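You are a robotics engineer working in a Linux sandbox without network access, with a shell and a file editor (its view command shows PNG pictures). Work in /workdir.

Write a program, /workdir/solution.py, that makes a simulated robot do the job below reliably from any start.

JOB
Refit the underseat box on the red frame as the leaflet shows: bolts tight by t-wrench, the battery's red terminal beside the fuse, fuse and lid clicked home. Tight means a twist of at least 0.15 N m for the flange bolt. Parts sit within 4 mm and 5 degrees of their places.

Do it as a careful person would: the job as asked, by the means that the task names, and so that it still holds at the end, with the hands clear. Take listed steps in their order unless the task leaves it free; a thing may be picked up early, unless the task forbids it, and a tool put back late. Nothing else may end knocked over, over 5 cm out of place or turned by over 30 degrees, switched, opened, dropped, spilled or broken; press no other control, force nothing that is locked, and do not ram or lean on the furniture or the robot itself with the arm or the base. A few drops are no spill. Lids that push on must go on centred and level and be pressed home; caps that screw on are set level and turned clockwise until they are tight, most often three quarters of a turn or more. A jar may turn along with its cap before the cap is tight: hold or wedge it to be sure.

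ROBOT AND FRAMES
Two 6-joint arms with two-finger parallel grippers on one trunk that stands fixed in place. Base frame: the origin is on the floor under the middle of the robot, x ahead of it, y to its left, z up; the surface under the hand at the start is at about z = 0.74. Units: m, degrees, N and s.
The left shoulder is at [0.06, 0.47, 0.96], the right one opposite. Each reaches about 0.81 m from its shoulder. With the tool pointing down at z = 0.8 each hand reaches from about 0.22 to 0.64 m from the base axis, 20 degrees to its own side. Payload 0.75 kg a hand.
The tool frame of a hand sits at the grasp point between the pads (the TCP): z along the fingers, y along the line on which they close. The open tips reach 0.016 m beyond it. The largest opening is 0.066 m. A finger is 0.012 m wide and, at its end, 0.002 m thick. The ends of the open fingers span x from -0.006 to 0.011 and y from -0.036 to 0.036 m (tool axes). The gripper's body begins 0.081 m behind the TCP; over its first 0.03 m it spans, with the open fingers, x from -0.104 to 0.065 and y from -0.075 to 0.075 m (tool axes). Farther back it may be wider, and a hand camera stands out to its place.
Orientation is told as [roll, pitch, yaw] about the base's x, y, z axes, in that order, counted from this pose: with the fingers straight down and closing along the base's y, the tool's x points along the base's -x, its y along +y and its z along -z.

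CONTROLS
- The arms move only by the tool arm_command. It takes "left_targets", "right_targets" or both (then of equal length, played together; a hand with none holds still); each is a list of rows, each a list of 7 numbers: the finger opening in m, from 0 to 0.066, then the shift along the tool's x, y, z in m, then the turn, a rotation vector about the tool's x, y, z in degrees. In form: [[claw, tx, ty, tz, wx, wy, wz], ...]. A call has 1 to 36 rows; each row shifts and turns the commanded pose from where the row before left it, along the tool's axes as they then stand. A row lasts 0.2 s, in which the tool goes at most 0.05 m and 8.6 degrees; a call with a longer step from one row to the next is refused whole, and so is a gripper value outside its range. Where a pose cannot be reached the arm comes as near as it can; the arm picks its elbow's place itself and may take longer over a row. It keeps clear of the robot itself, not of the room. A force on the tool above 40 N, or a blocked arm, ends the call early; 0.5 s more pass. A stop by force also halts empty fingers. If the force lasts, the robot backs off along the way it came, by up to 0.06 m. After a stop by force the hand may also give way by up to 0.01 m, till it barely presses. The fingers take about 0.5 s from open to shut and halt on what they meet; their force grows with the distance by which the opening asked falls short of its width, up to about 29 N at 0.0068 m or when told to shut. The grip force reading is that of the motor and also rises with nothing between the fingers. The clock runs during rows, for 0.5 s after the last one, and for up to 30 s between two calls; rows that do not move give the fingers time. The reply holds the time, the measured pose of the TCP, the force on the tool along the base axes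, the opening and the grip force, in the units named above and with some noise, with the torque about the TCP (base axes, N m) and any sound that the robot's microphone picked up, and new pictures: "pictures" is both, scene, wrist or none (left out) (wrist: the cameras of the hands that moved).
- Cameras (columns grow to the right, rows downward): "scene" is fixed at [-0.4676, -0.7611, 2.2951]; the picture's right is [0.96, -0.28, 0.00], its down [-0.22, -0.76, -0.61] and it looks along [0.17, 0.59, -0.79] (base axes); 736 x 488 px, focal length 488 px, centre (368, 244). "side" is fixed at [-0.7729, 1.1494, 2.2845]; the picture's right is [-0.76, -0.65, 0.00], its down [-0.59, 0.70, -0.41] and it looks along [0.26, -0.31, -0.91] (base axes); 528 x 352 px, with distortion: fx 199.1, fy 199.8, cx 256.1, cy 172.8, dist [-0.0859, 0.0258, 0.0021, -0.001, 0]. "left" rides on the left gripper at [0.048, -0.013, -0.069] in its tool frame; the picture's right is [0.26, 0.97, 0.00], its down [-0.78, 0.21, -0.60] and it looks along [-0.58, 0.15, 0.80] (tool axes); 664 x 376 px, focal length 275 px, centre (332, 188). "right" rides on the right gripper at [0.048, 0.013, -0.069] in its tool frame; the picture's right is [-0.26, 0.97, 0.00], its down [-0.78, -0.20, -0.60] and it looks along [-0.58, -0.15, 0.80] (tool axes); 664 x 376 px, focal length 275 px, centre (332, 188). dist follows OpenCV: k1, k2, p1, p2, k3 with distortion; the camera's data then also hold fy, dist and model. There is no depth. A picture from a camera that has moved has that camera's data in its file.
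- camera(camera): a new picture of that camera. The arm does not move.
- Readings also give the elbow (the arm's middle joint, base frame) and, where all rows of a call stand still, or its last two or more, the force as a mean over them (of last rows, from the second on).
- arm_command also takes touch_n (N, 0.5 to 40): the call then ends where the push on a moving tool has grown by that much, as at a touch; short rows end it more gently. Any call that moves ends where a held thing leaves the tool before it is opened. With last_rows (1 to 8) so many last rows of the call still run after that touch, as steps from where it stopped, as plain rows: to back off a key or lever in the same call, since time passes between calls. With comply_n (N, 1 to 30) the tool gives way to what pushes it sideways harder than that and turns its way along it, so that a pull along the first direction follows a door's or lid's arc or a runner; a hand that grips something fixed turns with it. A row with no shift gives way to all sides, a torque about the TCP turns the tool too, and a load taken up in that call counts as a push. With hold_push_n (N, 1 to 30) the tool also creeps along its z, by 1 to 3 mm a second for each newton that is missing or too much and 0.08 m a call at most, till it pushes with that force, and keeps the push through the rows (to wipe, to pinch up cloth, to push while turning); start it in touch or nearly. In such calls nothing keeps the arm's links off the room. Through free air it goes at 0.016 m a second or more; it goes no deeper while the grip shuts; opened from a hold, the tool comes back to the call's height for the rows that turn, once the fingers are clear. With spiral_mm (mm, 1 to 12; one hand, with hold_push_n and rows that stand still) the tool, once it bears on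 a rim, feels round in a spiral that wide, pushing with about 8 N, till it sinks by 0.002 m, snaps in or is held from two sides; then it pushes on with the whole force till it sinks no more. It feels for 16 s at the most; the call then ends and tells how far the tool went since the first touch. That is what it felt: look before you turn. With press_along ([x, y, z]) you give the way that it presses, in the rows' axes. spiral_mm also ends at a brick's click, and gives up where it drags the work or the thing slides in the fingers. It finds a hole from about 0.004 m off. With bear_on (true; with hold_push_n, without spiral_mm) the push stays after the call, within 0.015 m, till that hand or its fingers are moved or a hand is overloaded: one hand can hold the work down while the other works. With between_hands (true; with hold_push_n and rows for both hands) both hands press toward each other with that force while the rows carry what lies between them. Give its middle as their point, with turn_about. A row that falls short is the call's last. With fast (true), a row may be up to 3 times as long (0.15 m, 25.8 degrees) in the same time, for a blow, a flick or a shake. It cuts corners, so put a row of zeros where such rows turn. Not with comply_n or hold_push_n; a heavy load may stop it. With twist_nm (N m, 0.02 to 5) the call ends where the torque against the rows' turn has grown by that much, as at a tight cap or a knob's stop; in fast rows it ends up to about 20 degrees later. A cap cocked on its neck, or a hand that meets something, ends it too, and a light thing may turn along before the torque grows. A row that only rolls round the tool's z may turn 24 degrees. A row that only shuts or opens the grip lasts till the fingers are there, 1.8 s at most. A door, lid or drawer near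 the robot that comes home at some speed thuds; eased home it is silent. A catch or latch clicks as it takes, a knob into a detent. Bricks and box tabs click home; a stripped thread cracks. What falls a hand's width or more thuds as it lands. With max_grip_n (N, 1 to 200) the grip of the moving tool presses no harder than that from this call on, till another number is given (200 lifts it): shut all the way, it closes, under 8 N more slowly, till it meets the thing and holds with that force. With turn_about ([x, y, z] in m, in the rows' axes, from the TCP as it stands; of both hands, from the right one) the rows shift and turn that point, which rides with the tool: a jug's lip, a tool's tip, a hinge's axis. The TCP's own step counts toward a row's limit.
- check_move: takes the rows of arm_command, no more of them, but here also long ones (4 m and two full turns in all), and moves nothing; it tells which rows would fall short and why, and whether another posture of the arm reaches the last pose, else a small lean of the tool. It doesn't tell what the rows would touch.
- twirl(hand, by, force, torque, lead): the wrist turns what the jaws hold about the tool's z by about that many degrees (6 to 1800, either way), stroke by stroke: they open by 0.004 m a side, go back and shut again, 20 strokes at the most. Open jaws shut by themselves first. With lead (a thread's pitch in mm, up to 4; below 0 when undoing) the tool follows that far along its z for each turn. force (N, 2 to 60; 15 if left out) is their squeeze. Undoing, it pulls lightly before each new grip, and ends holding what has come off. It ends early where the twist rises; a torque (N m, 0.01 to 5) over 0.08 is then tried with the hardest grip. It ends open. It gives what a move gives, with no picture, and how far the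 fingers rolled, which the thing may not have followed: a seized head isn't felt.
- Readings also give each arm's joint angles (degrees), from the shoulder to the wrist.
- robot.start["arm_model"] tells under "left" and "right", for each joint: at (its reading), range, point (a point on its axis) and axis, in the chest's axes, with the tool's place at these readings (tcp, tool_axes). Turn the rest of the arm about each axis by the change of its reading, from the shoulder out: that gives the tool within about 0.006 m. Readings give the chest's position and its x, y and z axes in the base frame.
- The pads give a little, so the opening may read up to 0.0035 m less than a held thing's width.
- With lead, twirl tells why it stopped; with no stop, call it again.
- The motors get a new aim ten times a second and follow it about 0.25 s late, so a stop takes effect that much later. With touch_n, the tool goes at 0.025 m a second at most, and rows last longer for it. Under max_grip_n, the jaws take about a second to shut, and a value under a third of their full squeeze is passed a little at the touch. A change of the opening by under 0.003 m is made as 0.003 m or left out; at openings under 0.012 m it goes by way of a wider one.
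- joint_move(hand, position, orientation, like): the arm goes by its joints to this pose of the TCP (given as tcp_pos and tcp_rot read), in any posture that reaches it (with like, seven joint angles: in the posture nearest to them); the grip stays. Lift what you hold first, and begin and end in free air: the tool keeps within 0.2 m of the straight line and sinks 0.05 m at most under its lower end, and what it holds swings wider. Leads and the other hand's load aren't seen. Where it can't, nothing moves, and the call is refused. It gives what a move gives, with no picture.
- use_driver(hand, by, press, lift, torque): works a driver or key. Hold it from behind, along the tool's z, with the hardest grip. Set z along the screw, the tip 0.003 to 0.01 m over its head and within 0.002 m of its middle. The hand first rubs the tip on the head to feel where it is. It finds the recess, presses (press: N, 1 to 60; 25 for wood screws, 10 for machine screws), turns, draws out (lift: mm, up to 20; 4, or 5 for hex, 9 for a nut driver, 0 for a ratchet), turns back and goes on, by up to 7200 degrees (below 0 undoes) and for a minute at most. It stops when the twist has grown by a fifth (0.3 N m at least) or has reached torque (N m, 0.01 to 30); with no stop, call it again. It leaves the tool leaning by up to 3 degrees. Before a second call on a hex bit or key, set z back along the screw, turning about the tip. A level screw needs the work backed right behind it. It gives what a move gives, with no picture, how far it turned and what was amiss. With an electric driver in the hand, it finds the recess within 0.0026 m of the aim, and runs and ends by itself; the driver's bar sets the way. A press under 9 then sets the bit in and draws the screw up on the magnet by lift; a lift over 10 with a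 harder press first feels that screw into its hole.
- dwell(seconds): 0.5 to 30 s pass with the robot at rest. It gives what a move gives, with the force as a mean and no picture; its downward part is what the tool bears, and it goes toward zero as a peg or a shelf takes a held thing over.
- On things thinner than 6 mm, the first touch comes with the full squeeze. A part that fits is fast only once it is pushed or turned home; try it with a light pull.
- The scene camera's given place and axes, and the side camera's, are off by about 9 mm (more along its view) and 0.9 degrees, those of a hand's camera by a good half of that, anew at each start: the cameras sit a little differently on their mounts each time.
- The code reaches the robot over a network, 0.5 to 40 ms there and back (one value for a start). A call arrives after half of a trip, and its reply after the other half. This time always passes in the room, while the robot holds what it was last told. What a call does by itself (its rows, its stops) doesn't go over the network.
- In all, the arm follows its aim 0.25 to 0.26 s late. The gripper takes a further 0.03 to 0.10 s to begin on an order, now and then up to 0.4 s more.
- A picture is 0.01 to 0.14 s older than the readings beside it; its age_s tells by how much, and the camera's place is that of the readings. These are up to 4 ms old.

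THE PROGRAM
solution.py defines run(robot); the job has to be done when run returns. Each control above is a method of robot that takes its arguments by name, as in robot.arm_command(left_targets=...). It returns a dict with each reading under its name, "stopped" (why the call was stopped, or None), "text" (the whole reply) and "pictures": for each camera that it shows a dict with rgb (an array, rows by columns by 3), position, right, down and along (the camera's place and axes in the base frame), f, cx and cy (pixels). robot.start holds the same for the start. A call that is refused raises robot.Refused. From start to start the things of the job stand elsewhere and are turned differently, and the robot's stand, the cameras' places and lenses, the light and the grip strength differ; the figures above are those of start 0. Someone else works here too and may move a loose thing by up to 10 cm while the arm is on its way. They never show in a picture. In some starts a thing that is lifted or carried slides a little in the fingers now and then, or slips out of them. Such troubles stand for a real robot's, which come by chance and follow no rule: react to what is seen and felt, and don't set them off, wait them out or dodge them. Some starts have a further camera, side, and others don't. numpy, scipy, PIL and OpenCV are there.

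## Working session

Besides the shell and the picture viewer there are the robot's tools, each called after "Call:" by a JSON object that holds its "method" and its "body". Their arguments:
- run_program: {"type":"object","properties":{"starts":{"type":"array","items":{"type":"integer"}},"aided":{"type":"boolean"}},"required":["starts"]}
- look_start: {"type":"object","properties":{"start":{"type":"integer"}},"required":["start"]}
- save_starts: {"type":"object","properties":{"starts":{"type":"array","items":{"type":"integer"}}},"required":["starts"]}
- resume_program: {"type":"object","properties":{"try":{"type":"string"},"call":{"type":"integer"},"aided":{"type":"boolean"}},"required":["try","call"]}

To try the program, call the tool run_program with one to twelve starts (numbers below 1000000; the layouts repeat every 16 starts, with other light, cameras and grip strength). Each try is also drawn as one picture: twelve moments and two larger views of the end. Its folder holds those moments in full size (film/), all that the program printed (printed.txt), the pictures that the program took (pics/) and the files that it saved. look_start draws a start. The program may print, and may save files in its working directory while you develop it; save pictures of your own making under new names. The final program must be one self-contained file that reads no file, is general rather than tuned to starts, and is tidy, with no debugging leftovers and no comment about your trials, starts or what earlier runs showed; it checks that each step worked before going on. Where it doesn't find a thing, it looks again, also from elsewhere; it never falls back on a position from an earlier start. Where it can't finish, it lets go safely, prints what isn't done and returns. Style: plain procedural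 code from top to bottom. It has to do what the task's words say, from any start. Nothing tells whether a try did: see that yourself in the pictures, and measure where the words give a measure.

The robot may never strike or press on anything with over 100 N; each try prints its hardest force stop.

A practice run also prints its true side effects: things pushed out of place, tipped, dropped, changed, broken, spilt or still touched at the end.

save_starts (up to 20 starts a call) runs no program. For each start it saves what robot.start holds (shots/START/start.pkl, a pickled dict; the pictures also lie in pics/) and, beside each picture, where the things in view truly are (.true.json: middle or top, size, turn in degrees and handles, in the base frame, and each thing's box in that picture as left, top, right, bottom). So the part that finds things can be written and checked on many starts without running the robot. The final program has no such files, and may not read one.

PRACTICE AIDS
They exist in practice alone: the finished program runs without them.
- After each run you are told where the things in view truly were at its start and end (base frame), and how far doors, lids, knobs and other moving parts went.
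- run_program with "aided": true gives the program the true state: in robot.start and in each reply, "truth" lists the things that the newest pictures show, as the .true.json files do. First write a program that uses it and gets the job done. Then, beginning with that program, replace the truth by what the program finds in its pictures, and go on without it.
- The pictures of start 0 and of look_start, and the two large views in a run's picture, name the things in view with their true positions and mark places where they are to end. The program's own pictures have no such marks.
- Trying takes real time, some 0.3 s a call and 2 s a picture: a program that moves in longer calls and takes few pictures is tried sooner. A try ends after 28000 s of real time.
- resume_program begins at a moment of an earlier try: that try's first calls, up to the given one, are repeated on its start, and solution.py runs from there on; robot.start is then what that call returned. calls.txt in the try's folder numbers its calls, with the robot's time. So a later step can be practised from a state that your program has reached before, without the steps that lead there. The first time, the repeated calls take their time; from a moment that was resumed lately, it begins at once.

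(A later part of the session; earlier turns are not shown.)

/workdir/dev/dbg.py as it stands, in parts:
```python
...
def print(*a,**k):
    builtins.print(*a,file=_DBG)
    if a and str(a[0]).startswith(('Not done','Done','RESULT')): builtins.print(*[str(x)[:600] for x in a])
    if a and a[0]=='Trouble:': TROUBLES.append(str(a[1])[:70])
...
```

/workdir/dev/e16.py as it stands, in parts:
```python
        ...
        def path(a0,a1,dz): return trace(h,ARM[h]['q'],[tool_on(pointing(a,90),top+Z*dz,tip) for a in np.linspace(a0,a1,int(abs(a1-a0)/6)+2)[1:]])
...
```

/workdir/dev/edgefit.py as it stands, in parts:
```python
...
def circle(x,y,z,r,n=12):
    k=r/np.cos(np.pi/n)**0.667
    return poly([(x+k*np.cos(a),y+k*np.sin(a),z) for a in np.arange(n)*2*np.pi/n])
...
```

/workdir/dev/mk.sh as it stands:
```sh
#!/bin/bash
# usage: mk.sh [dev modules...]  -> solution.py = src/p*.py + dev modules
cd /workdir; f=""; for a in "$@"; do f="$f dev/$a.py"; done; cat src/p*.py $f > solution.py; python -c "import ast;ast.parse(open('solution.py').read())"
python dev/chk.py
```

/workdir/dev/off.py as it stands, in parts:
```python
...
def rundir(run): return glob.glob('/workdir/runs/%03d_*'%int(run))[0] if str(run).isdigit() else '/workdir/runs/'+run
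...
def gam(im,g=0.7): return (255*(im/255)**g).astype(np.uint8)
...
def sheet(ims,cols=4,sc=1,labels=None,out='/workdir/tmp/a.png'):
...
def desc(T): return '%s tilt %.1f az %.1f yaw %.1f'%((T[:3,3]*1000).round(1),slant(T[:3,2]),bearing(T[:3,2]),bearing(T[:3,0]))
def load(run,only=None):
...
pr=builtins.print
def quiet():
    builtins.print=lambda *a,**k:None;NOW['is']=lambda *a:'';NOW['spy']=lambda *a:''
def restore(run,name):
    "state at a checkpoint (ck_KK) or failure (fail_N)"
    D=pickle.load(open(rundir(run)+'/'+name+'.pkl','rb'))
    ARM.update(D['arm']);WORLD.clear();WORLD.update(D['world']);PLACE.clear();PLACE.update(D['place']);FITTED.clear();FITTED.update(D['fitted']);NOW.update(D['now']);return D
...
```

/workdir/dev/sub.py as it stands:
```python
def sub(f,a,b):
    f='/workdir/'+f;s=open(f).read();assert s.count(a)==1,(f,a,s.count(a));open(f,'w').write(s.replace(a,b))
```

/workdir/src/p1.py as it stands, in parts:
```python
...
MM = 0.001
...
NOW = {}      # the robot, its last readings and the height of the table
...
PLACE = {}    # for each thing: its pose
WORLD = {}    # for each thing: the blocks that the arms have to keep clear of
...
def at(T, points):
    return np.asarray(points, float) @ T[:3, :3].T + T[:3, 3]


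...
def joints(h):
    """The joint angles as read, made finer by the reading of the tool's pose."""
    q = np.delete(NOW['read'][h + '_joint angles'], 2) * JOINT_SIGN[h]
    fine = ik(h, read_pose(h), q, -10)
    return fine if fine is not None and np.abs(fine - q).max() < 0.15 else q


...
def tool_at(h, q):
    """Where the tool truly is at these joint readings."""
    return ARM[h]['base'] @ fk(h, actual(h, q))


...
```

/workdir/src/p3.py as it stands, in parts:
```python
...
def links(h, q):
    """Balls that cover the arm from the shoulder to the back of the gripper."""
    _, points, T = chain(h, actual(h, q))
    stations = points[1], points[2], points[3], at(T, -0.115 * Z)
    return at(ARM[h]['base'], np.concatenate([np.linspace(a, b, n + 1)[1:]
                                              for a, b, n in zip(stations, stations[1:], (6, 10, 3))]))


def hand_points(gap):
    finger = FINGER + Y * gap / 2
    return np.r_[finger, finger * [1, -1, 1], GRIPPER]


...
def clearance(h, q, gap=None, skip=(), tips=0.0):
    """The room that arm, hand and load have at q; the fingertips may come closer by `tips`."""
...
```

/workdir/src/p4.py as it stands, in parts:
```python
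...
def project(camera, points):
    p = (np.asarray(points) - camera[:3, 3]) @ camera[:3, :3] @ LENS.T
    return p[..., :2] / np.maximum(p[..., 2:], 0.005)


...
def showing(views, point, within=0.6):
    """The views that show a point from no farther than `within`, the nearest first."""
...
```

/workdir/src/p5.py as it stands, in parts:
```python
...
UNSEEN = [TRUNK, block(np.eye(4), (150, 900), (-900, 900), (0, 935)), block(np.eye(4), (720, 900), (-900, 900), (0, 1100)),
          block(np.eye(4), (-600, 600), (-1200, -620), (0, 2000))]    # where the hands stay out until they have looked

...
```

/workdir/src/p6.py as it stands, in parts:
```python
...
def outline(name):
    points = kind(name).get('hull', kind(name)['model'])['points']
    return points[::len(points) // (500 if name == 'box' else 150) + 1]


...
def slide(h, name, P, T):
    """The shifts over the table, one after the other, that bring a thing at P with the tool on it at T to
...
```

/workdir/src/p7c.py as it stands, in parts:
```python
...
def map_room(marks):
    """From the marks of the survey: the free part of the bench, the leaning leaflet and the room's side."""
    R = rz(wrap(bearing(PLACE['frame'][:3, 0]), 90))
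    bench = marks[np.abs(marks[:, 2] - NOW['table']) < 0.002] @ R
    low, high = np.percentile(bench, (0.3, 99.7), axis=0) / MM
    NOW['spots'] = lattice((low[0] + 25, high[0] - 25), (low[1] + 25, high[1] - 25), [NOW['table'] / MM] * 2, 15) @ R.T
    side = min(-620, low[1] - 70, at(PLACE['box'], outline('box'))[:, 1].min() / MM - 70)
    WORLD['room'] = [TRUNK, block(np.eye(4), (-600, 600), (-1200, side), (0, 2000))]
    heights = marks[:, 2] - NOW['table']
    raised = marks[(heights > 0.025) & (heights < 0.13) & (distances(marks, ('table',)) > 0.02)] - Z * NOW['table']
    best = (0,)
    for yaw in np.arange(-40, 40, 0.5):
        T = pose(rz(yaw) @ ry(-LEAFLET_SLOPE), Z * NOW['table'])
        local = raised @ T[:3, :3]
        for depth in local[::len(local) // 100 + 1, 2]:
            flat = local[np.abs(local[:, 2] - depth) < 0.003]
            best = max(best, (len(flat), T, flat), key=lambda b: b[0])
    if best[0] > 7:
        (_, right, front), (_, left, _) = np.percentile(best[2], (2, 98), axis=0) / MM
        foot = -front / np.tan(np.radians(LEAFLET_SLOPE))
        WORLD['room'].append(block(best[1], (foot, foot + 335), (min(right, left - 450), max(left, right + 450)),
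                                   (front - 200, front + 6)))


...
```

View /workdir/runs/075_start109/film.png

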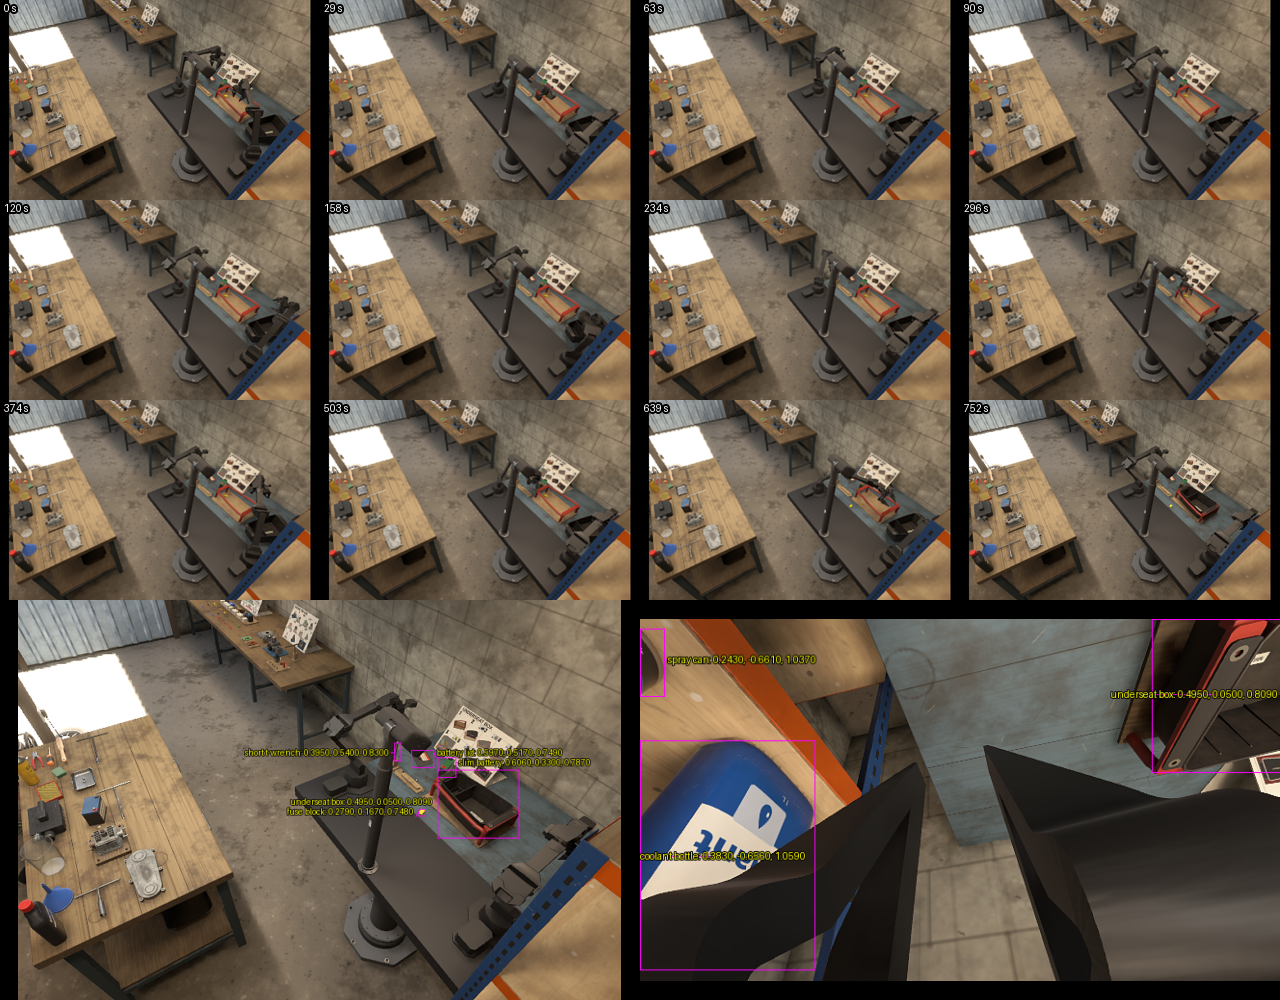

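```bash
cd /workdir && export OMP_NUM_THREADS=1 && cat > tmp/t4.py <<'E'
import sys;sys.path.insert(0,'/workdir/dev')
from off import *
quiet()
r='075_start109'
L=pickle.load(open(rundir(r)+'/log.pkl','rb'))['log']
D=restore(r,'fail_116')
for n,l in D['loc']:
    pr(n,{k:(v.round(3) if isinstance(v,np.ndarray) and v.size<17 else '') for k,v in l.items() if k in('place','point','target','q')})
pr(WORLD['room'])
for i in range(110,121):
    c,kw,e=L[i]
    NOW['read']=e
    q=joints('right');T=tool_at('right',q)
    pts=np.r_[at(T,hand_points(0.066))]
    pr(i+1,c,e['t'],q.round(0),desc(T),'F',e['right_wrist_force'],'miny hand %.3f'%pts[:,1].min(),pts[pts[:,1].argmin()].round(3),'links',links('right',q)[:,1].min().round(3),'clear %.3f'%clearance('right',q),e['stopped'] and 'STOP')
E
python tmp/t4.py; sed -n '/^def look_pose/,/^def [a-z_]*(.*xx/p' src/p4.py | head -70
```

```text
traced {}
explore {}
find_small {'place': array([ 0.482, -0.606,  0.749])}
look {'target': array([ 0.482, -0.606,  0.748]), 'q': array([ -0.181,  18.41 , 113.824, -37.484,  49.511, -16.076])}
follow {'q': array([ -0.181,  18.41 , 113.824, -37.484,  49.511, -16.076]), 'target': array([ -0.181,  18.41 , 113.824, -37.484,  49.511, -16.076])}
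send {'q': array([ -0.181,  17.626, 113.375, -37.584,  49.534, -16.076])}
[array([[ 1.   ,  0.   ,  0.   ,  0.187],
       [ 0.   ,  1.   ,  0.   ,  0.65 ],
       [ 0.   ,  0.   ,  1.   ,  0.855],
       [-1.   , -0.   , -0.   ,  0.25 ],
       [-0.   , -1.   , -0.   ,  0.65 ],
       [-0.   , -0.   , -1.   ,  0.   ]]), array([[ 1.  ,  0.  ,  0.  ,  0.6 ],
       [ 0.  ,  1.  ,  0.  , -0.62],
       [ 0.  ,  0.  ,  1.  ,  2.  ],
       [-1.  , -0.  , -0.  ,  0.6 ],
       [-0.  , -1.  , -0.  ,  1.2 ],
       [-0.  , -0.  , -1.  ,  0.  ]]), array([[ 0.5872, -0.0256,  0.809 ,  1.3415],
       [ 0.0436,  0.999 ,  0.    ,  0.6273],
       [-0.8082,  0.0353,  0.5878, -0.1204],
       [-0.5872,  0.0256, -0.809 , -1.0065],
       [-0.0436, -0.999 , -0.    , -0.1022],
       [ 0.8082, -0.0353, -0.5878,  0.3264]])]
def look_pose(h, target, distance, tilt, azimuth, spin=0, row=130):
    """The tool's pose that shows a target between the open fingers, the camera leaning by `tilt`."""
    mount = ARM[h]['mount']
    sight = rays(mount, [[332 + 8 * SIDE[h], row]])[0]
    R = pointing(azimuth, tilt, spin) @ rot(unit(np.cross(sight, Z)), slant(sight))
    return pose(R, target - R @ (mount[:3, 3] + sight * distance))


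def look(target, distance, count=1, skip=(), tilts=(0, 45), h=None):
    """Pictures of a place from different sides, taken by the nearer hand unless one is named."""
    if h is None:
        h = 'left' if target[1] > 0 else 'right'
        park(OTHER[h])
    solids = [b for name, blocks in WORLD.items() if name not in skip for b in blocks]
    solids.append(block(goal(OTHER[h]), (-104, 70), (-80, 80), (-300, -55)))
    options = []
    for n, (far, *how) in enumerate(RANDOM.uniform((0, tilts[0], -180, -180), (1, tilts[1], 180, 180), (3000, 4))):
        if n > 600 and len(options) > 30:
            break
        T = look_pose(h, target, distance + (0.2 * far ** 3 if n < 1200 else 0.4 * far), *how)
        q = solve(h, T, parked(h), 8)
        if q is not None and abs(q[3]) < 110 and abs(q[4]) > 12 and abs(q[5]) < 140:
            options.append((q, at(T, ARM[h]['mount'][:3, 3]) - target))
    views = []

    def cost(option):
        q, eye = option
        alike = sum(max(0, 0.55 - np.linalg.norm(unit(eye) - unit(v['camera'][:3, 3] - target))) for v in views)
        return np.linalg.norm(eye) / distance + 4 * alike + 0.001 * np.abs(q - ARM[h]['q']).sum() + 0.003 * slant(eye)

    while len(views) < count and options:
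        options.sort(key=cost)
        while options:
            q, eye = options.pop(0)
            if clearance(h, q, 0.066) > 0.015 and not hidden(target + eye, target[None], solids)[0]:
                way = route(h, q, 0.066)
                if way is not None and follow(h, way, 0.066):
                    learn(h)
                    views.append(snap(h))
                    break
    return views


def look_again(view):
    travel(view['hand'], view['q'], 0.066)
    return snap(view['hand'])


def showing(views, point, within=0.6):
    """The views that show a point from no farther than `within`, the nearest first."""
    def distance(view):
        u, v = project(view['camera'], point)
        inside = 25 < u < WIDTH - 25 and 20 < v < HEIGHT - 20 and view['free'][int(v), int(u)]
        return np.linalg.norm(view['camera'][:3, 3] - point) if inside else np.inf
    return [view for view in sorted(views, key=distance) if distance(view) < within]


# Things are known by their edges. A shape is made of prisms and of flat markings, all in mm.

def ring(radius, corners=20, x=0, y=0):
    a = np.arange(corners) * 2 * np.pi / corners
    return np.c_[x + radius * np.cos(a), y + radius * np.sin(a)]


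def rectangle(xs, ys):
    return np.array([(xs[0], ys[0]), (xs[1], ys[0]), (xs[1], ys[1]), (xs[0], ys[1])], float)


def prism(outline, z0, z1, smooth=False):
    """The edges and faces of an upright prism whose outline runs anticlockwise."""
```

```bash
cd /workdir && export OMP_NUM_THREADS=1 && python tmp/t4.py 2>&1 | tail -15 | cut -c1-260; cat tmp/t4.py | tail -8
```

```text
       [ 0.   ,  1.   ,  0.   ,  0.65 ],
       [ 0.   ,  0.   ,  1.   ,  0.855],
       [-1.   , -0.   , -0.   ,  0.25 ],
       [-0.   , -1.   , -0.   ,  0.65 ],
       [-0.   , -0.   , -1.   ,  0.   ]]), array([[ 1.  ,  0.  ,  0.  ,  0.6 ],
       [ 0.  ,  1.  ,  0.  , -0.62],
       [ 0.  ,  0.  ,  1.  ,  2.  ],
       [-1.  , -0.  , -0.  ,  0.6 ],
       [-0.  , -1.  , -0.  ,  1.2 ],
       [-0.  , -0.  , -1.  ,  0.  ]]), array([[ 0.5872, -0.0256,  0.809 ,  1.3415],
       [ 0.0436,  0.999 ,  0.    ,  0.6273],
       [-0.8082,  0.0353,  0.5878, -0.1204],
       [-0.5872,  0.0256, -0.809 , -1.0065],
       [-0.0436, -0.999 , -0.    , -0.1022],
       [ 0.8082, -0.0353, -0.5878,  0.3264]])]
    pr(n,{k:(v.round(3) if isinstance(v,np.ndarray) and v.size<17 else '') for k,v in l.items() if k in('place','point','target','q')})
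pr(WORLD['room'])
for i in range(110,121):
    c,kw,e=L[i]
    NOW['read']=e
    q=joints('right');T=tool_at('right',q)
    pts=np.r_[at(T,hand_points(0.066))]
    pr(i+1,c,e['t'],q.round(0),desc(T),'F',e['right_wrist_force'],'miny hand %.3f'%pts[:,1].min(),pts[pts[:,1].argmin()].round(3),'links',links('right',q)[:,1].min().round(3),'clear %.3f'%clearance('right',q),e['stopped'] and 'STOP')
```

```bash
cd /workdir && export OMP_NUM_THREADS=1 && python tmp/t4.py > tmp/o.txt 2> tmp/e.txt; echo rc $?; wc tmp/o.txt tmp/e.txt; cat tmp/e.txt; tail -3 tmp/o.txt | cut -c1-200; cat -A tmp/t4.py | tail -9 | cut -c1-100
```

```text
rc 1
  22  185 1160 tmp/o.txt
   0    0    0 tmp/e.txt
  22  185 1160 total
       [-0.5872,  0.0256, -0.809 , -1.0065],
       [-0.0436, -0.999 , -0.    , -0.1022],
       [ 0.8082, -0.0353, -0.5878,  0.3264]])]
for n,l in D['loc']:$
    pr(n,{k:(v.round(3) if isinstance(v,np.ndarray) and v.size<17 else '') for k,v in l.items() if k
pr(WORLD['room'])$
for i in range(110,121):$
    c,kw,e=L[i]$
    NOW['read']=e$
    q=joints('right');T=tool_at('right',q)$
    pts=np.r_[at(T,hand_points(0.066))]$
    pr(i+1,c,e['t'],q.round(0),desc(T),'F',e['right_wrist_force'],'miny hand %.3f'%pts[:,1].min(),pt
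```

```bash
cd /workdir && export OMP_NUM_THREADS=1 && sed -i "s/    NOW\['read'\]=e/    if 'left_tcp_pos' not in e: continue\n    NOW['read']=e/; s/^pr(WORLD.*//" tmp/t4.py && sed -i 's/^def quiet():/def quiet():\n    import traceback;sys.excepthook=lambda *a: pr("".join(traceback.format_exception(*a)))/' dev/off.py && python tmp/t4.py | cut -c1-260; ls runs/075_start109/pics | sed -n '45,60p'; sed -n '112,121p' runs/075_start109/calls.txt | cut -c1-200
```

```text
traced {}
explore {}
find_small {'place': array([ 0.482, -0.606,  0.749])}
look {'target': array([ 0.482, -0.606,  0.748]), 'q': array([ -0.181,  18.41 , 113.824, -37.484,  49.511, -16.076])}
follow {'q': array([ -0.181,  18.41 , 113.824, -37.484,  49.511, -16.076]), 'target': array([ -0.181,  18.41 , 113.824, -37.484,  49.511, -16.076])}
send {'q': array([ -0.181,  17.626, 113.375, -37.584,  49.534, -16.076])}
112 arm_command 258.9 [  5. -35. 115.  -0.  85.   0.] [ 282.2 -450.1 1100.9] tilt 164.9 az 9.4 yaw -177.8 F [-0.1, -0.2, 0.4] miny hand -0.530 [ 0.236 -0.53   1.189] links -0.48 clear 0.061 None
113 arm_command 263.0 [ -0.  34.  86. -31.  76. -63.] [ 489.2 -574.2  853.1] tilt 147.8 az -115.9 yaw -107.3 F [-5.3, -0.7, -0.4] miny hand -0.603 [ 0.512 -0.603  0.943] links -0.519 clear 0.017 None
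115 arm_command 264.8 [ -0.  24. 103. -37.  56. -37.] [ 478.2 -572.7  848.9] tilt 151.3 az -87.9 yaw -127.9 F [-4.8, -1.0, -1.4] miny hand -0.603 [ 0.503 -0.603  0.848] links -0.518 clear 0.017 STOP
116 joint_move 265.5 [ -0.  24. 103. -37.  57. -37.] [ 478.3 -572.7  849.2] tilt 151.3 az -88.5 yaw -127.9 F [-1.7, 1.1, -1.6] miny hand -0.603 [ 0.503 -0.603  0.848] links -0.517 clear 0.017 None
117 arm_command 266.5 [ -0.  24. 103. -37.  57. -37.] [ 478.4 -572.7  849.3] tilt 151.2 az -88.3 yaw -127.9 F [-2.2, -0.4, -0.9] miny hand -0.603 [ 0.503 -0.603  0.848] links -0.517 clear 0.017 None
118 arm_command 267.4 [ -0.  24. 103. -37.  56. -37.] [ 478.5 -572.7  849.4] tilt 151.3 az -88.2 yaw -127.9 F [-2.2, 0.0, -0.5] miny hand -0.603 [ 0.503 -0.603  0.848] links -0.518 clear 0.017 None
119 arm_command 268.4 [ -1.  23. 103. -34.  56. -38.] [ 478.1 -569.   855. ] tilt 153.2 az -87.3 yaw -128.8 F [23.7, -3.2, -18.8] miny hand -0.600 [ 0.502 -0.6    0.853] links -0.517 clear 0.020 STOP
120 joint_move 269.2 [ -0.  23. 103. -34.  57. -38.] [ 478.4 -569.1  855.4] tilt 153.1 az -87.4 yaw -128.6 F [-0.5, -0.4, -1.3] miny hand -0.600 [ 0.503 -0.6    0.854] links -0.517 clear 0.020 None
121 arm_command 270.1 [ -0.  23. 103. -34.  56. -38.] [ 478.4 -568.8  855.3] tilt 153.1 az -87.3 yaw -128.6 F [-1.0, 0.3, -1.0] miny hand -0.599 [ 0.503 -0.599  0.853] links -0.517 clear 0.021 None
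054_left.json
054_left.png
056_left.json
056_left.png
061_right.json
061_right.png
063_right.json
063_right.png
066_right.json
066_right.png
068_right.json
068_right.png
071_right.json
071_right.png
073_right.json
073_right.png
112 258.9 s arm_command
113 263.0 s arm_command
114 263.0 s camera
115 264.8 s arm_command
116 265.5 s joint_move
117 266.5 s arm_command
118 267.4 s arm_command
119 268.4 s arm_command
120 269.2 s joint_move
121 270.1 s arm_command
```

```bash
cd /workdir && export OMP_NUM_THREADS=1 && cat > tmp/t5.py <<'E'
import sys;sys.path.insert(0,'/workdir/dev')
from off import *
quiet()
for r in ['070_start48','070_start49','070_start50','072_start51','072_start52','071_start69','072_start54','069_start39','072_start56','072_start89','072_start58','074_start91','072_start60','074_start93','072_start62','070_start47']:
    D=restore(r,'ck_01')
    S=NOW['spots']
    pr(r,int(r.split('start')[1])%16,desc(PLACE['frame']),'spots',S.min(0).round(3),S.max(0).round(3),'side',WORLD['room'][1][1,3].round(3),'box min y',at(PLACE['box'],outline('box'))[:,1].min().round(3))
V,L=load('075_start109')
ims=[];lab=[]
p=np.array([0.5,-0.6,0.85])
for v in showing(V[:60],p,0.7)[:9]:
    im=gam(v['rgb']).copy()
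    for q,col in ((p,(0,255,0)),(p+0.1*Z,(0,255,0)),(p-0.11*Z,(255,0,0))):
        u=project(v['camera'],q);cv2.circle(im,tuple(np.int32(u).tolist()),3,col,-1)
    ims.append(im);lab.append('%d %s'%(v['number'][1],v['camera'][:3,3].round(2)))
sheet(ims,2,1,lab)
E
python tmp/t5.py
```

```text
070_start48 0 [495.4  50.2 741. ] tilt 0.1 az -9.0 yaw -90.2 spots [ 0.279 -0.492  0.74 ] [0.813 0.614 0.74 ] side -0.62 box min y -0.497
070_start49 1 [544.3 -99.2 739.1] tilt 0.1 az -123.3 yaw -89.7 spots [ 0.324 -0.639  0.74 ] [0.805 0.464 0.74 ] side -0.735 box min y -0.599
070_start50 2 [545.6 -99.3 740.4] tilt 0.2 az 152.5 yaw -89.8 spots [ 0.327 -0.623  0.74 ] [0.821 0.463 0.74 ] side -0.733 box min y -0.663
072_start51 3 [495.1  49.6 740.3] tilt 0.1 az 52.6 yaw -89.9 spots [ 0.279 -0.513  0.74 ] [0.822 0.603 0.74 ] side -0.62 box min y -0.445
072_start52 4 [545.3 -50.3 740.5] tilt 0.1 az -26.9 yaw -90.0 spots [ 0.33  -0.595  0.74 ] [0.809 0.506 0.74 ] side -0.69 box min y -0.573
071_start69 5 [595.8   0.2 740.4] tilt 0.1 az -156.7 yaw -90.0 spots [ 0.374 -0.454  0.74 ] [0.883 0.561 0.74 ] side -0.653 box min y -0.583
072_start54 6 [544.9   0.7 740.6] tilt 0.2 az 164.4 yaw -90.1 spots [ 0.329 -0.387  0.74 ] [0.842 0.556 0.74 ] side -0.651 box min y -0.581
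069_start39 7 [495.3 -51.  740.6] tilt 0.1 az 79.0 yaw -89.9 spots [ 0.278 -0.61   0.74 ] [0.808 0.505 0.74 ] side -0.706 box min y -0.546
072_start56 8 [445.3   0.5 740.7] tilt 0.0 az -154.2 yaw -89.9 spots [ 0.237 -0.531  0.74 ] [0.774 0.572 0.74 ] side -0.666 box min y -0.596
072_start89 9 [ 394.  -100.7  740.4] tilt 0.1 az -161.3 yaw -90.0 spots [ 0.218 -0.644  0.74 ] [0.727 0.454 0.74 ] side -0.739 box min y -0.553
072_start58 10 [ 445.3 -101.   741. ] tilt 0.1 az 154.2 yaw -90.0 spots [ 0.239 -0.535  0.74 ] [0.78  0.456 0.74 ] side -0.753 box min y -0.683
074_start91 11 [494.7 -49.3 740.6] tilt 0.2 az 176.1 yaw -89.8 spots [ 0.277 -0.6    0.74 ] [0.837 0.504 0.74 ] side -0.702 box min y -0.632
072_start60 12 [544.9  50.3 740.9] tilt 0.2 az 127.5 yaw -90.1 spots [ 0.327 -0.491  0.74 ] [0.858 0.603 0.74 ] side -0.62 box min y -0.471
074_start93 13 [495.4  49.9 740.7] tilt 0.1 az 31.7 yaw -90.1 spots [ 0.279 -0.493  0.74 ] [0.833 0.597 0.74 ] side -0.62 box min y -0.501
072_start62 14 [ 495.6 -149.9  740.1] tilt 0.1 az -118.2 yaw -90.1 spots [ 0.282 -0.666  0.74 ] [0.785 0.406 0.74 ] side -0.76 box min y -0.601
070_start47 15 [494.6 -50.  739.8] tilt 0.0 az -108.3 yaw -90.0 spots [ 0.281 -0.407  0.74 ] [0.79  0.513 0.74 ] side -0.62 box min y -0.533
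```

View /workdir/tmp/a.png

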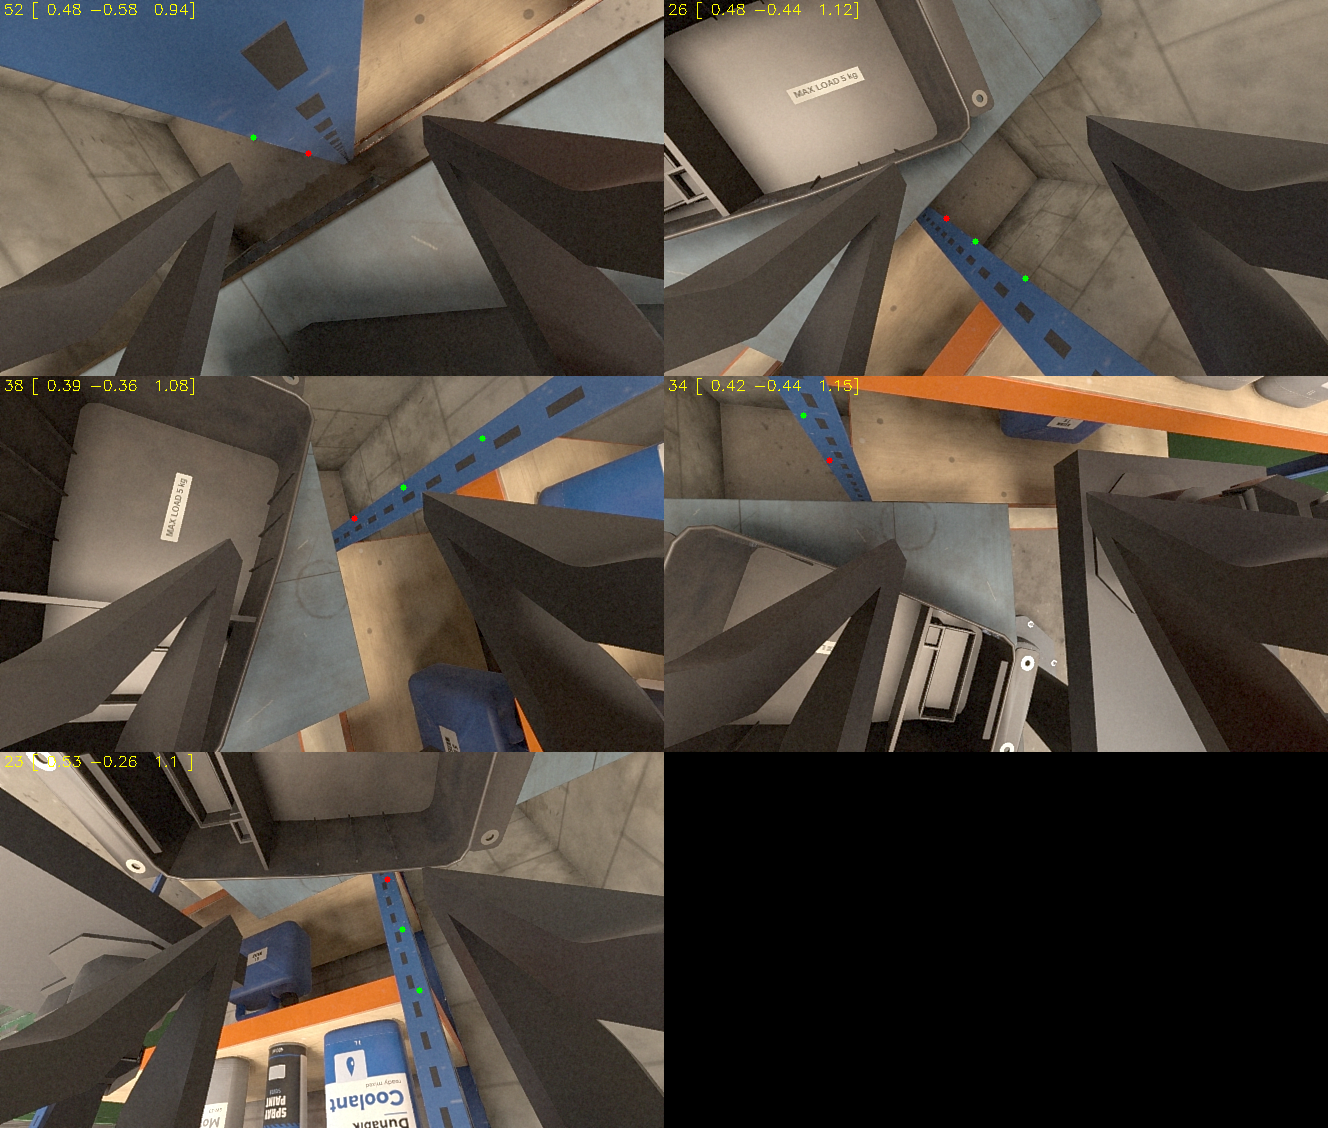

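```bash
cd /workdir && cat > tmp/ed.py <<'E'
exec(open('/workdir/dev/sub.py').read())
sub('src/p5.py','(-1200, -620)','(-1200, -595)')
sub('src/p7c.py',"""min(-620, low[1] - 70, at(PLACE['box'], outline('box'))[:, 1].min() / MM - 70)""","""min(-595, low[1] - 50, at(PLACE['box'], outline('box'))[:, 1].min() / MM - 50)""")
E
python tmp/ed.py
cat dev/stop.py; dev/mk.sh dbg stop
```

```text
STOP[0]=99;TRIES[0]=5
```

Call:
{"method": "run_program", "body": {"starts": [128,129,130,131,133,136,139,141], "aided": true}}

```text
start 128: the program ran to its end; ended at 3251 s after 1526 calls; force stops 0; side effects: none; picture: runs/076_start128/film.png
truly, at the start (base frame, m): underseat box middle [0.55, -0.319, 0.795], turned -29.0 degrees; slim battery middle [0.543, 0.352, 0.787], turned -114.0 degrees; flange bolt middle [0.442, 0.474, 0.747], turned -139.0 degrees; flange bolt middle [0.388, 0.484, 0.755], turned -108.0 degrees; flange bolt middle [0.429, 0.415, 0.747], turned 37.0 degrees; fuse block middle [0.307, 0.223, 0.748], turned -166.0 degrees; battery lid middle [0.597, 0.506, 0.749], turned 169.0 degrees; short t-wrench middle [0.395, 0.54, 0.83], turned 0.0 degrees
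truly, at the end (base frame, m): underseat box middle [0.495, 0.051, 0.809], turned -90.0 degrees; slim battery middle [0.495, 0.164, 0.805], turned -90.0 degrees; flange bolt middle [0.445, 0.232, 0.863], turned -98.0 degrees; flange bolt middle [0.41, -0.132, 0.863], turned -47.0 degrees; battery lid middle [0.495, 0.158, 0.864], turned -90.0 degrees; lid middle [0.243, -0.661, 1.121], turned 177.0 degrees; spray can middle [0.243, -0.661, 1.037], turned 177.0 degrees; coolant bottle middle [0.383, -0.656, 1.059], turned 176.0 degrees; short t-wrench middle [0.394, 0.539, 0.83], turned 18.0 degrees; motor oil bottle middle [0.094, -0.655, 1.059], turned -180.0 degrees; lid middle [0.094, -0.655, 1.163], turned -180.0 degrees; motor oil bottle middle [-0.044, -0.655, 1.059], turned 177.0 degrees
Done.
RESULT t 3251.1 cpu 378 calls 1526 pics 403 troubles []

start 129: the program ran to its end; ended at 3101 s after 1402 calls; force stops 0; side effects: none; picture: runs/076_start129/film.png
truly, at the start (base frame, m): underseat box middle [0.561, -0.474, 0.795], turned -5.0 degrees; slim battery middle [0.625, 0.154, 0.787], turned 74.0 degrees; flange bolt middle [0.353, 0.322, 0.747], turned 143.0 degrees; flange bolt middle [0.394, 0.195, 0.749], turned -175.0 degrees; flange bolt middle [0.341, 0.216, 0.747], turned 139.0 degrees; flange bolt middle [0.375, 0.156, 0.747], turned 147.0 degrees; fuse block middle [0.472, 0.202, 0.753], turned 7.0 degrees; battery lid middle [0.589, 0.308, 0.749], turned -94.0 degrees; short t-wrench middle [0.445, 0.39, 0.83], turned 0.0 degrees
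truly, at the end (base frame, m): underseat box middle [0.545, -0.1, 0.809], turned -90.0 degrees; slim battery middle [0.544, 0.012, 0.805], turned -90.0 degrees; flange bolt middle [0.46, -0.282, 0.863], turned -63.0 degrees; flange bolt middle [0.595, 0.082, 0.863], turned -37.0 degrees; battery lid middle [0.545, 0.007, 0.864], turned -90.0 degrees; short t-wrench middle [0.446, 0.39, 0.83], turned 3.0 degrees; lid middle [0.293, -0.811, 1.121], turned 177.0 degrees; spray can middle [0.293, -0.811, 1.037], turned 177.0 degrees; motor oil bottle middle [0.144, -0.805, 1.059], turned -180.0 degrees; lid middle [0.144, -0.805, 1.163], turned -180.0 degrees; coolant bottle middle [0.433, -0.806, 1.059], turned 176.0 degrees; lid middle [0.433, -0.806, 1.163], turned 176.0 degrees
Done.
RESULT t 3101.1 cpu 338 calls 1402 pics 370 troubles []

start 130: the program ran to its end; ended at 3194 s after 1459 calls; force stops 0; side effects: none; picture: runs/076_start130/film.png
truly, at the start (base frame, m): underseat box middle [0.626, -0.512, 0.795], turned 30.0 degrees; slim battery middle [0.647, 0.164, 0.787], turned -49.0 degrees; flange bolt middle [0.389, 0.214, 0.746], turned -146.0 degrees; flange bolt middle [0.359, 0.253, 0.747], turned 128.0 degrees; flange bolt middle [0.475, 0.179, 0.747], turned -126.0 degrees; flange bolt middle [0.387, 0.081, 0.747], turned -46.0 degrees; fuse block middle [0.352, 0.134, 0.748], turned -6.0 degrees; battery lid middle [0.574, 0.292, 0.749], turned -92.0 degrees; short t-wrench middle [0.445, 0.39, 0.83], turned 0.0 degrees
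truly, at the end (base frame, m): underseat box middle [0.545, -0.1, 0.809], turned -90.0 degrees; slim battery middle [0.545, 0.013, 0.805], turned -90.0 degrees; flange bolt middle [0.46, -0.282, 0.863], turned -153.0 degrees; flange bolt middle [0.595, 0.082, 0.863], turned -57.0 degrees; fuse block middle [0.493, -0.029, 0.833], turned -89.0 degrees; battery lid middle [0.545, 0.007, 0.864], turned -90.0 degrees; short t-wrench middle [0.444, 0.389, 0.83], turned 1.0 degrees; lid middle [0.293, -0.811, 1.121], turned 177.0 degrees; spray can middle [0.293, -0.811, 1.037], turned 177.0 degrees; motor oil bottle middle [0.144, -0.805, 1.059], turned -180.0 degrees; lid middle [0.144, -0.805, 1.163], turned -180.0 degrees; coolant bottle middle [0.433, -0.806, 1.059], turned 176.0 degrees; lid middle [0.433, -0.806, 1.163], turned 176.0 degrees
Done.
RESULT t 3194.0 cpu 360 calls 1459 pics 382 troubles []

start 131: the program ran to its end; ended at 3374 s after 1651 calls; force stops 0; side effects: none; picture: runs/076_start131/film.png
truly, at the start (base frame, m): underseat box middle [0.541, -0.334, 0.795], turned 166.0 degrees; slim battery middle [0.627, 0.317, 0.787], turned -84.0 degrees; flange bolt middle [0.321, 0.437, 0.747], turned 127.0 degrees; flange bolt middle [0.454, 0.346, 0.747], turned -49.0 degrees; flange bolt middle [0.339, 0.399, 0.747], turned -32.0 degrees; fuse block middle [0.497, 0.318, 0.748], turned 175.0 degrees; battery lid middle [0.575, 0.446, 0.749], turned -97.0 degrees; short t-wrench middle [0.395, 0.54, 0.83], turned 0.0 degrees
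truly, at the end (base frame, m): underseat box middle [0.495, 0.05, 0.809], turned -90.0 degrees; slim battery middle [0.496, 0.161, 0.805], turned -90.0 degrees; flange bolt middle [0.41, -0.132, 0.863], turned -20.0 degrees; flange bolt middle [0.445, 0.232, 0.863], turned 51.0 degrees; battery lid middle [0.495, 0.157, 0.864], turned -90.0 degrees; lid middle [0.243, -0.661, 1.121], turned 177.0 degrees; spray can middle [0.243, -0.661, 1.037], turned 177.0 degrees; coolant bottle middle [0.382, -0.657, 1.059], turned 176.0 degrees; lid middle [0.382, -0.657, 1.163], turned 176.0 degrees; short t-wrench middle [0.394, 0.539, 0.83], turned -177.0 degrees; motor oil bottle middle [0.094, -0.655, 1.059], turned -180.0 degrees; motor oil bottle middle [-0.044, -0.655, 1.059], turned 177.0 degrees
Done.
RESULT t 3373.7 cpu 380 calls 1651 pics 422 troubles ['the bolt 4 is not well in the hand', 'the lid does not click home']

start 133: the program ran to its end; ended at 3400 s after 1606 calls; force stops 0; side effects: none; picture: runs/076_start133/film.png
truly, at the start (base frame, m): underseat box middle [0.513, -0.381, 0.795], turned -94.0 degrees; slim battery middle [0.719, 0.258, 0.787], turned -123.0 degrees; flange bolt middle [0.482, 0.405, 0.755], turned 114.0 degrees; flange bolt middle [0.531, 0.333, 0.747], turned -146.0 degrees; flange bolt middle [0.401, 0.306, 0.747], turned 124.0 degrees; flange bolt middle [0.452, 0.215, 0.747], turned -144.0 degrees; fuse block middle [0.381, 0.125, 0.748], turned 139.0 degrees; battery lid middle [0.651, 0.385, 0.749], turned -93.0 degrees; short t-wrench middle [0.495, 0.49, 0.83], turned 0.0 degrees
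truly, at the end (base frame, m): underseat box middle [0.595, 0.001, 0.809], turned -90.0 degrees; slim battery middle [0.595, 0.113, 0.805], turned -90.0 degrees; flange bolt middle [0.545, 0.182, 0.863], turned -16.0 degrees; battery lid middle [0.595, 0.108, 0.864], turned -90.0 degrees; lid middle [0.343, -0.711, 1.121], turned 177.0 degrees; motor oil bottle middle [0.194, -0.705, 1.059], turned -180.0 degrees; spray can middle [0.343, -0.711, 1.037], turned 177.0 degrees; lid middle [0.194, -0.705, 1.163], turned -180.0 degrees; short t-wrench middle [0.495, 0.49, 0.83], turned -19.0 degrees; coolant bottle middle [0.482, -0.707, 1.059], turned 176.0 degrees; lid middle [0.482, -0.707, 1.163], turned 176.0 degrees; motor oil bottle middle [0.056, -0.705, 1.059], turned 177.0 degrees
Done.
RESULT t 3399.8 cpu 413 calls 1606 pics 425 troubles []

start 136: the program ran to its end; ended at 3303 s after 1508 calls; force stops 0; side effects: none; picture: runs/076_start136/film.png
truly, at the start (base frame, m): underseat box middle [0.5, -0.385, 0.795], turned -77.0 degrees; slim battery middle [0.521, 0.267, 0.787], turned -153.0 degrees; flange bolt middle [0.321, 0.404, 0.755], turned -114.0 degrees; flange bolt middle [0.414, 0.345, 0.747], turned 56.0 degrees; flange bolt middle [0.282, 0.334, 0.747], turned -127.0 degrees; flange bolt middle [0.274, 0.285, 0.747], turned 26.0 degrees; fuse block middle [0.419, 0.27, 0.748], turned 106.0 degrees; battery lid middle [0.546, 0.447, 0.749], turned 146.0 degrees; short t-wrench middle [0.345, 0.49, 0.83], turned 0.0 degrees
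truly, at the end (base frame, m): underseat box middle [0.445, 0.001, 0.809], turned -90.0 degrees; slim battery middle [0.444, 0.112, 0.805], turned -90.0 degrees; flange bolt middle [0.36, -0.182, 0.863], turned 59.0 degrees; flange bolt middle [0.395, 0.182, 0.863], turned -67.0 degrees; battery lid middle [0.445, 0.108, 0.864], turned -90.0 degrees; short t-wrench middle [0.344, 0.49, 0.83], turned -2.0 degrees; coolant bottle middle [0.332, -0.707, 1.059], turned 176.0 degrees; lid middle [0.193, -0.711, 1.121], turned 177.0 degrees; spray can middle [0.193, -0.711, 1.037], turned 177.0 degrees; motor oil bottle middle [0.044, -0.705, 1.059], turned -180.0 degrees
Done.
RESULT t 3302.9 cpu 390 calls 1508 pics 394 troubles []

start 139: the program ran to its end; ended at 2933 s after 1365 calls; force stops 0; side effects: none; picture: runs/076_start139/film.png
truly, at the start (base frame, m): underseat box middle [0.428, -0.434, 0.795], turned 88.0 degrees; slim battery middle [0.635, 0.206, 0.787], turned 61.0 degrees; flange bolt middle [0.427, 0.347, 0.746], turned -48.0 degrees; flange bolt middle [0.36, 0.284, 0.755], turned -17.0 degrees; flange bolt middle [0.461, 0.221, 0.747], turned -127.0 degrees; flange bolt middle [0.46, 0.188, 0.747], turned 104.0 degrees; fuse block middle [0.307, 0.36, 0.748], turned -142.0 degrees; battery lid middle [0.583, 0.337, 0.749], turned -90.0 degrees; short t-wrench middle [0.395, 0.44, 0.83], turned 0.0 degrees
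truly, at the end (base frame, m): underseat box middle [0.496, -0.05, 0.809], turned -90.0 degrees; slim battery middle [0.497, 0.062, 0.805], turned -90.0 degrees; flange bolt middle [0.41, -0.232, 0.863], turned -45.0 degrees; battery lid middle [0.496, 0.058, 0.864], turned -90.0 degrees; short t-wrench middle [0.395, 0.44, 0.83], turned 4.0 degrees; lid middle [0.243, -0.761, 1.121], turned 177.0 degrees; spray can middle [0.243, -0.761, 1.037], turned 177.0 degrees; coolant bottle middle [0.383, -0.756, 1.059], turned 176.0 degrees; lid middle [0.383, -0.756, 1.163], turned 176.0 degrees; motor oil bottle middle [0.094, -0.755, 1.059], turned -180.0 degrees; lid middle [0.094, -0.755, 1.163], turned -180.0 degrees; motor oil bottle middle [-0.044, -0.755, 1.059], turned 177.0 degrees; lid middle [-0.044, -0.755, 1.163], turned 177.0 degrees
Done.
RESULT t 2932.7 cpu 318 calls 1365 pics 356 troubles []

start 141: the program ran to its end; ended at 3704 s after 1931 calls; force stops 0; side effects: none; picture: runs/076_start141/film.png
truly, at the start (base frame, m): underseat box middle [0.468, -0.344, 0.795], turned -19.0 degrees; slim battery middle [0.606, 0.33, 0.787], turned -71.0 degrees; flange bolt middle [0.403, 0.462, 0.755], turned 101.0 degrees; flange bolt middle [0.423, 0.368, 0.749], turned -1.0 degrees; flange bolt middle [0.493, 0.35, 0.747], turned -136.0 degrees; flange bolt middle [0.397, 0.283, 0.747], turned -118.0 degrees; fuse block middle [0.518, 0.189, 0.758], turned 119.0 degrees; battery lid middle [0.597, 0.517, 0.749], turned 160.0 degrees; short t-wrench middle [0.395, 0.54, 0.83], turned 0.0 degrees
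truly, at the end (base frame, m): underseat box middle [0.495, 0.05, 0.809], turned -90.0 degrees; slim battery middle [0.495, 0.162, 0.805], turned -91.0 degrees; flange bolt middle [0.445, 0.232, 0.863], turned -30.0 degrees; flange bolt middle [0.41, -0.132, 0.863], turned 1.0 degrees; battery lid middle [0.495, 0.158, 0.864], turned -90.0 degrees; lid middle [0.243, -0.661, 1.121], turned 177.0 degrees; spray can middle [0.243, -0.661, 1.037], turned 177.0 degrees; coolant bottle middle [0.383, -0.656, 1.059], turned 176.0 degrees; lid middle [0.383, -0.656, 1.163], turned 176.0 degrees; short t-wrench middle [0.394, 0.54, 0.83], turned -6.0 degrees; motor oil bottle middle [0.094, -0.655, 1.059], turned -180.0 degrees; lid middle [0.094, -0.655, 1.163], turned -180.0 degrees; motor oil bottle middle [-0.044, -0.655, 1.059], turned 177.0 degrees
Done.
RESULT t 3704.0 cpu 381 calls 1931 pics 504 troubles ['the fuse is not well in the hand', 'the wrench does not go in']
```

```bash
cd /workdir && export OMP_NUM_THREADS=1 && cat > tmp/ver.py <<'E'
import pickle,sys,glob,numpy as np
for d in sorted(glob.glob('/workdir/runs/%s_*'%sys.argv[1])):
    D=pickle.load(open(d+'/log.pkl','rb'));last={}
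    for v in D['pics']:
        for t in v['truth'] or []:
            if t['name']=='flange bolt' and t['centre'][2]>0.85 and t['tilt']<10: last['bolt %.2f %.2f'%tuple(np.round(np.array(t['centre'][:2])/0.02+0.13)*0.02)]=t
            elif t['name'] in('fuse block','slim battery','battery lid','underseat box'): last[t['name']]=t
    print(d[-9:],[(k[:5],round(t['centre'][2],4),round(t['tilt'])) for k,t in last.items()])
E
python tmp/ver.py 076; grep -n "== step" runs/076_start141/debug.txt | cut -c1-120; sed -n '/== step 11/,/== step 12/p' runs/076_start141/debug.txt | grep -v settle | cut -c1-200 | head -90
```

```text
_start128 [('under', 0.809, 0), ('slim ', 0.805, 0), ('fuse ', 0.833, 0), ('batte', 0.904, 1), ('bolt ', 0.863, 0), ('bolt ', 0.863, 0), ('bolt ', 0.863, 0), ('bolt ', 0.863, 0)]
_start129 [('under', 0.809, 0), ('slim ', 0.805, 0), ('fuse ', 0.833, 0), ('batte', 0.903, 1), ('bolt ', 0.863, 0), ('bolt ', 0.863, 0), ('bolt ', 0.863, 0), ('bolt ', 0.863, 0)]
_start130 [('under', 0.809, 0), ('slim ', 0.805, 0), ('fuse ', 0.833, 0), ('batte', 0.902, 1), ('bolt ', 0.863, 0), ('bolt ', 0.863, 0), ('bolt ', 0.863, 0), ('bolt ', 0.863, 0)]
_start131 [('under', 0.809, 0), ('slim ', 0.805, 0), ('fuse ', 0.833, 0), ('batte', 0.903, 1), ('bolt ', 0.863, 0), ('bolt ', 0.863, 0), ('bolt ', 0.863, 0), ('bolt ', 0.897, 3), ('bolt ', 0.863, 0)]
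_start133 [('under', 0.809, 0), ('slim ', 0.805, 0), ('fuse ', 0.833, 0), ('batte', 0.901, 0), ('bolt ', 0.863, 0), ('bolt ', 0.863, 0), ('bolt ', 0.863, 0), ('bolt ', 0.863, 0)]
_start136 [('under', 0.809, 0), ('slim ', 0.805, 0), ('fuse ', 0.833, 0), ('batte', 0.904, 1), ('bolt ', 0.863, 0), ('bolt ', 0.863, 0), ('bolt ', 0.863, 0), ('bolt ', 0.863, 0)]
_start139 [('under', 0.809, 0), ('slim ', 0.805, 0), ('fuse ', 0.833, 0), ('batte', 0.902, 1), ('bolt ', 0.863, 0), ('bolt ', 0.863, 0), ('bolt ', 0.863, 0), ('bolt ', 0.898, 2), ('bolt ', 0.863, 0)]
_start141 [('under', 0.809, 0), ('slim ', 0.805, 0), ('fuse ', 0.833, 0), ('batte', 0.902, 1), ('bolt ', 0.863, 0), ('bolt ', 0.863, 0), ('bolt ', 0.863, 0), ('bolt ', 0.863, 0)]
1:== step 0 finding the things call 3 t 2.5 cpu 0 pics 0 20:04:23
17:== step 1 the box on the frame call 109 t 249.2 cpu 72 pics 50 20:09:43
48:== step 2 lining up the box call 213 t 506.7 cpu 116 pics 82 20:13:05
59:== step 3 starting bolt 1 call 261 t 597.6 cpu 118 pics 97 20:13:41
80:== step 4 starting bolt 2 call 332 t 761.7 cpu 155 pics 120 20:16:05
99:== step 5 starting bolt 3 call 401 t 907.2 cpu 188 pics 139 20:18:29
118:== step 6 starting bolt 4 call 467 t 1061.6 cpu 220 pics 156 20:20:47
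141:== step 7 tightening bolt 1 call 548 t 1250.9 cpu 258 pics 176 20:22:55
216:== step 8 tightening bolt 2 call 760 t 1686.4 cpu 273 pics 224 20:26:03
278:== step 9 tightening bolt 3 call 931 t 2026.6 cpu 283 pics 260 20:28:16
422:== step 10 tightening bolt 4 call 1398 t 2767.6 cpu 312 pics 379 20:34:17
497:== step 11 the wrench back in its stand call 1615 t 3178.9 cpu 327 pics 431 20:37:36
513:== step 12 the battery call 1671 t 3285.3 cpu 334 pics 447 20:38:34
529:== step 13 the fuse call 1723 t 3386.7 cpu 343 pics 462 20:39:21
580:== step 14 the lid call 1892 t 3629.8 cpu 373 pics 496 20:41:32
594:== step -1 end call 1928 t 3695.6 cpu 381 pics 504 20:42:02
== step 11 the wrench back in its stand call 1615 t 3178.9 cpu 327 pics 431 20:37:36
   pass right 116
   wrench [361.9   0.1 938.5] tilt 0.5 az -109.8 yaw 107.8 0.39 | TRUE off [-0.3  0.4  0.5] yaw -72 tilt 1
   wrench [363.9  -0.8 938.9] tilt 1.0 az -167.3 yaw 107.9 0.34 | TRUE off [ 0.5 -0.1  0.8] yaw -72 tilt 1
   wrench [394.9 542.1 861.7] tilt 1.0 az -60.8 yaw 173.0 0.35 | TRUE off [ 0.5  0.9 -0.3] yaw -8 tilt 0
   watch [ 0.9 -0.   0.7] 0.29 [np.float64(0.451)]
   wrench [394.6 539.8 817.3] tilt 0.1 az 146.6 yaw 173.2 0.45 | TRUE off [ 0.5  0.9 -0.7] yaw -8 tilt 0
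   enter 0 0 0 [-2.5  2.5 50.1] tilt 1.3 az -46.7 yaw -0.3 | TRUE off [ 4.9 -3.9  0.2] yaw -7 tilt 2
   wrench [389.4 551.2 806. ] tilt 3.8 az -51.7 yaw 173.2 0.43 | TRUE off [ 0.8  0.9 -0.2] yaw -7 tilt 3
   wrench [389.4 551.2 806. ] tilt 3.8 az -51.7 yaw 173.2 0.43 | TRUE off [ 0.8  0.9 -0.2] yaw -7 tilt 3
   enter -0.6 0 0 [ 1.4  0.4 40.6] tilt 0.2 az 34.9 yaw 0.2 | TRUE off [0.1 0.  0.7] yaw -7 tilt 1
   in stand [1.6 0.1 1.6] tilt 0.5 az 78.8 yaw 0.3 | TRUE off [0.9 0.7 0.7] yaw -6 tilt 1
   wrench [394.5 540.  754.8] tilt 0.8 az -16.3 yaw 170.9 0.5 | TRUE off [ 1.6 -0.3  6.8] yaw -6 tilt 0
== step 12 the battery call 1671 t 3285.3 cpu 334 pics 447 20:38:34
```

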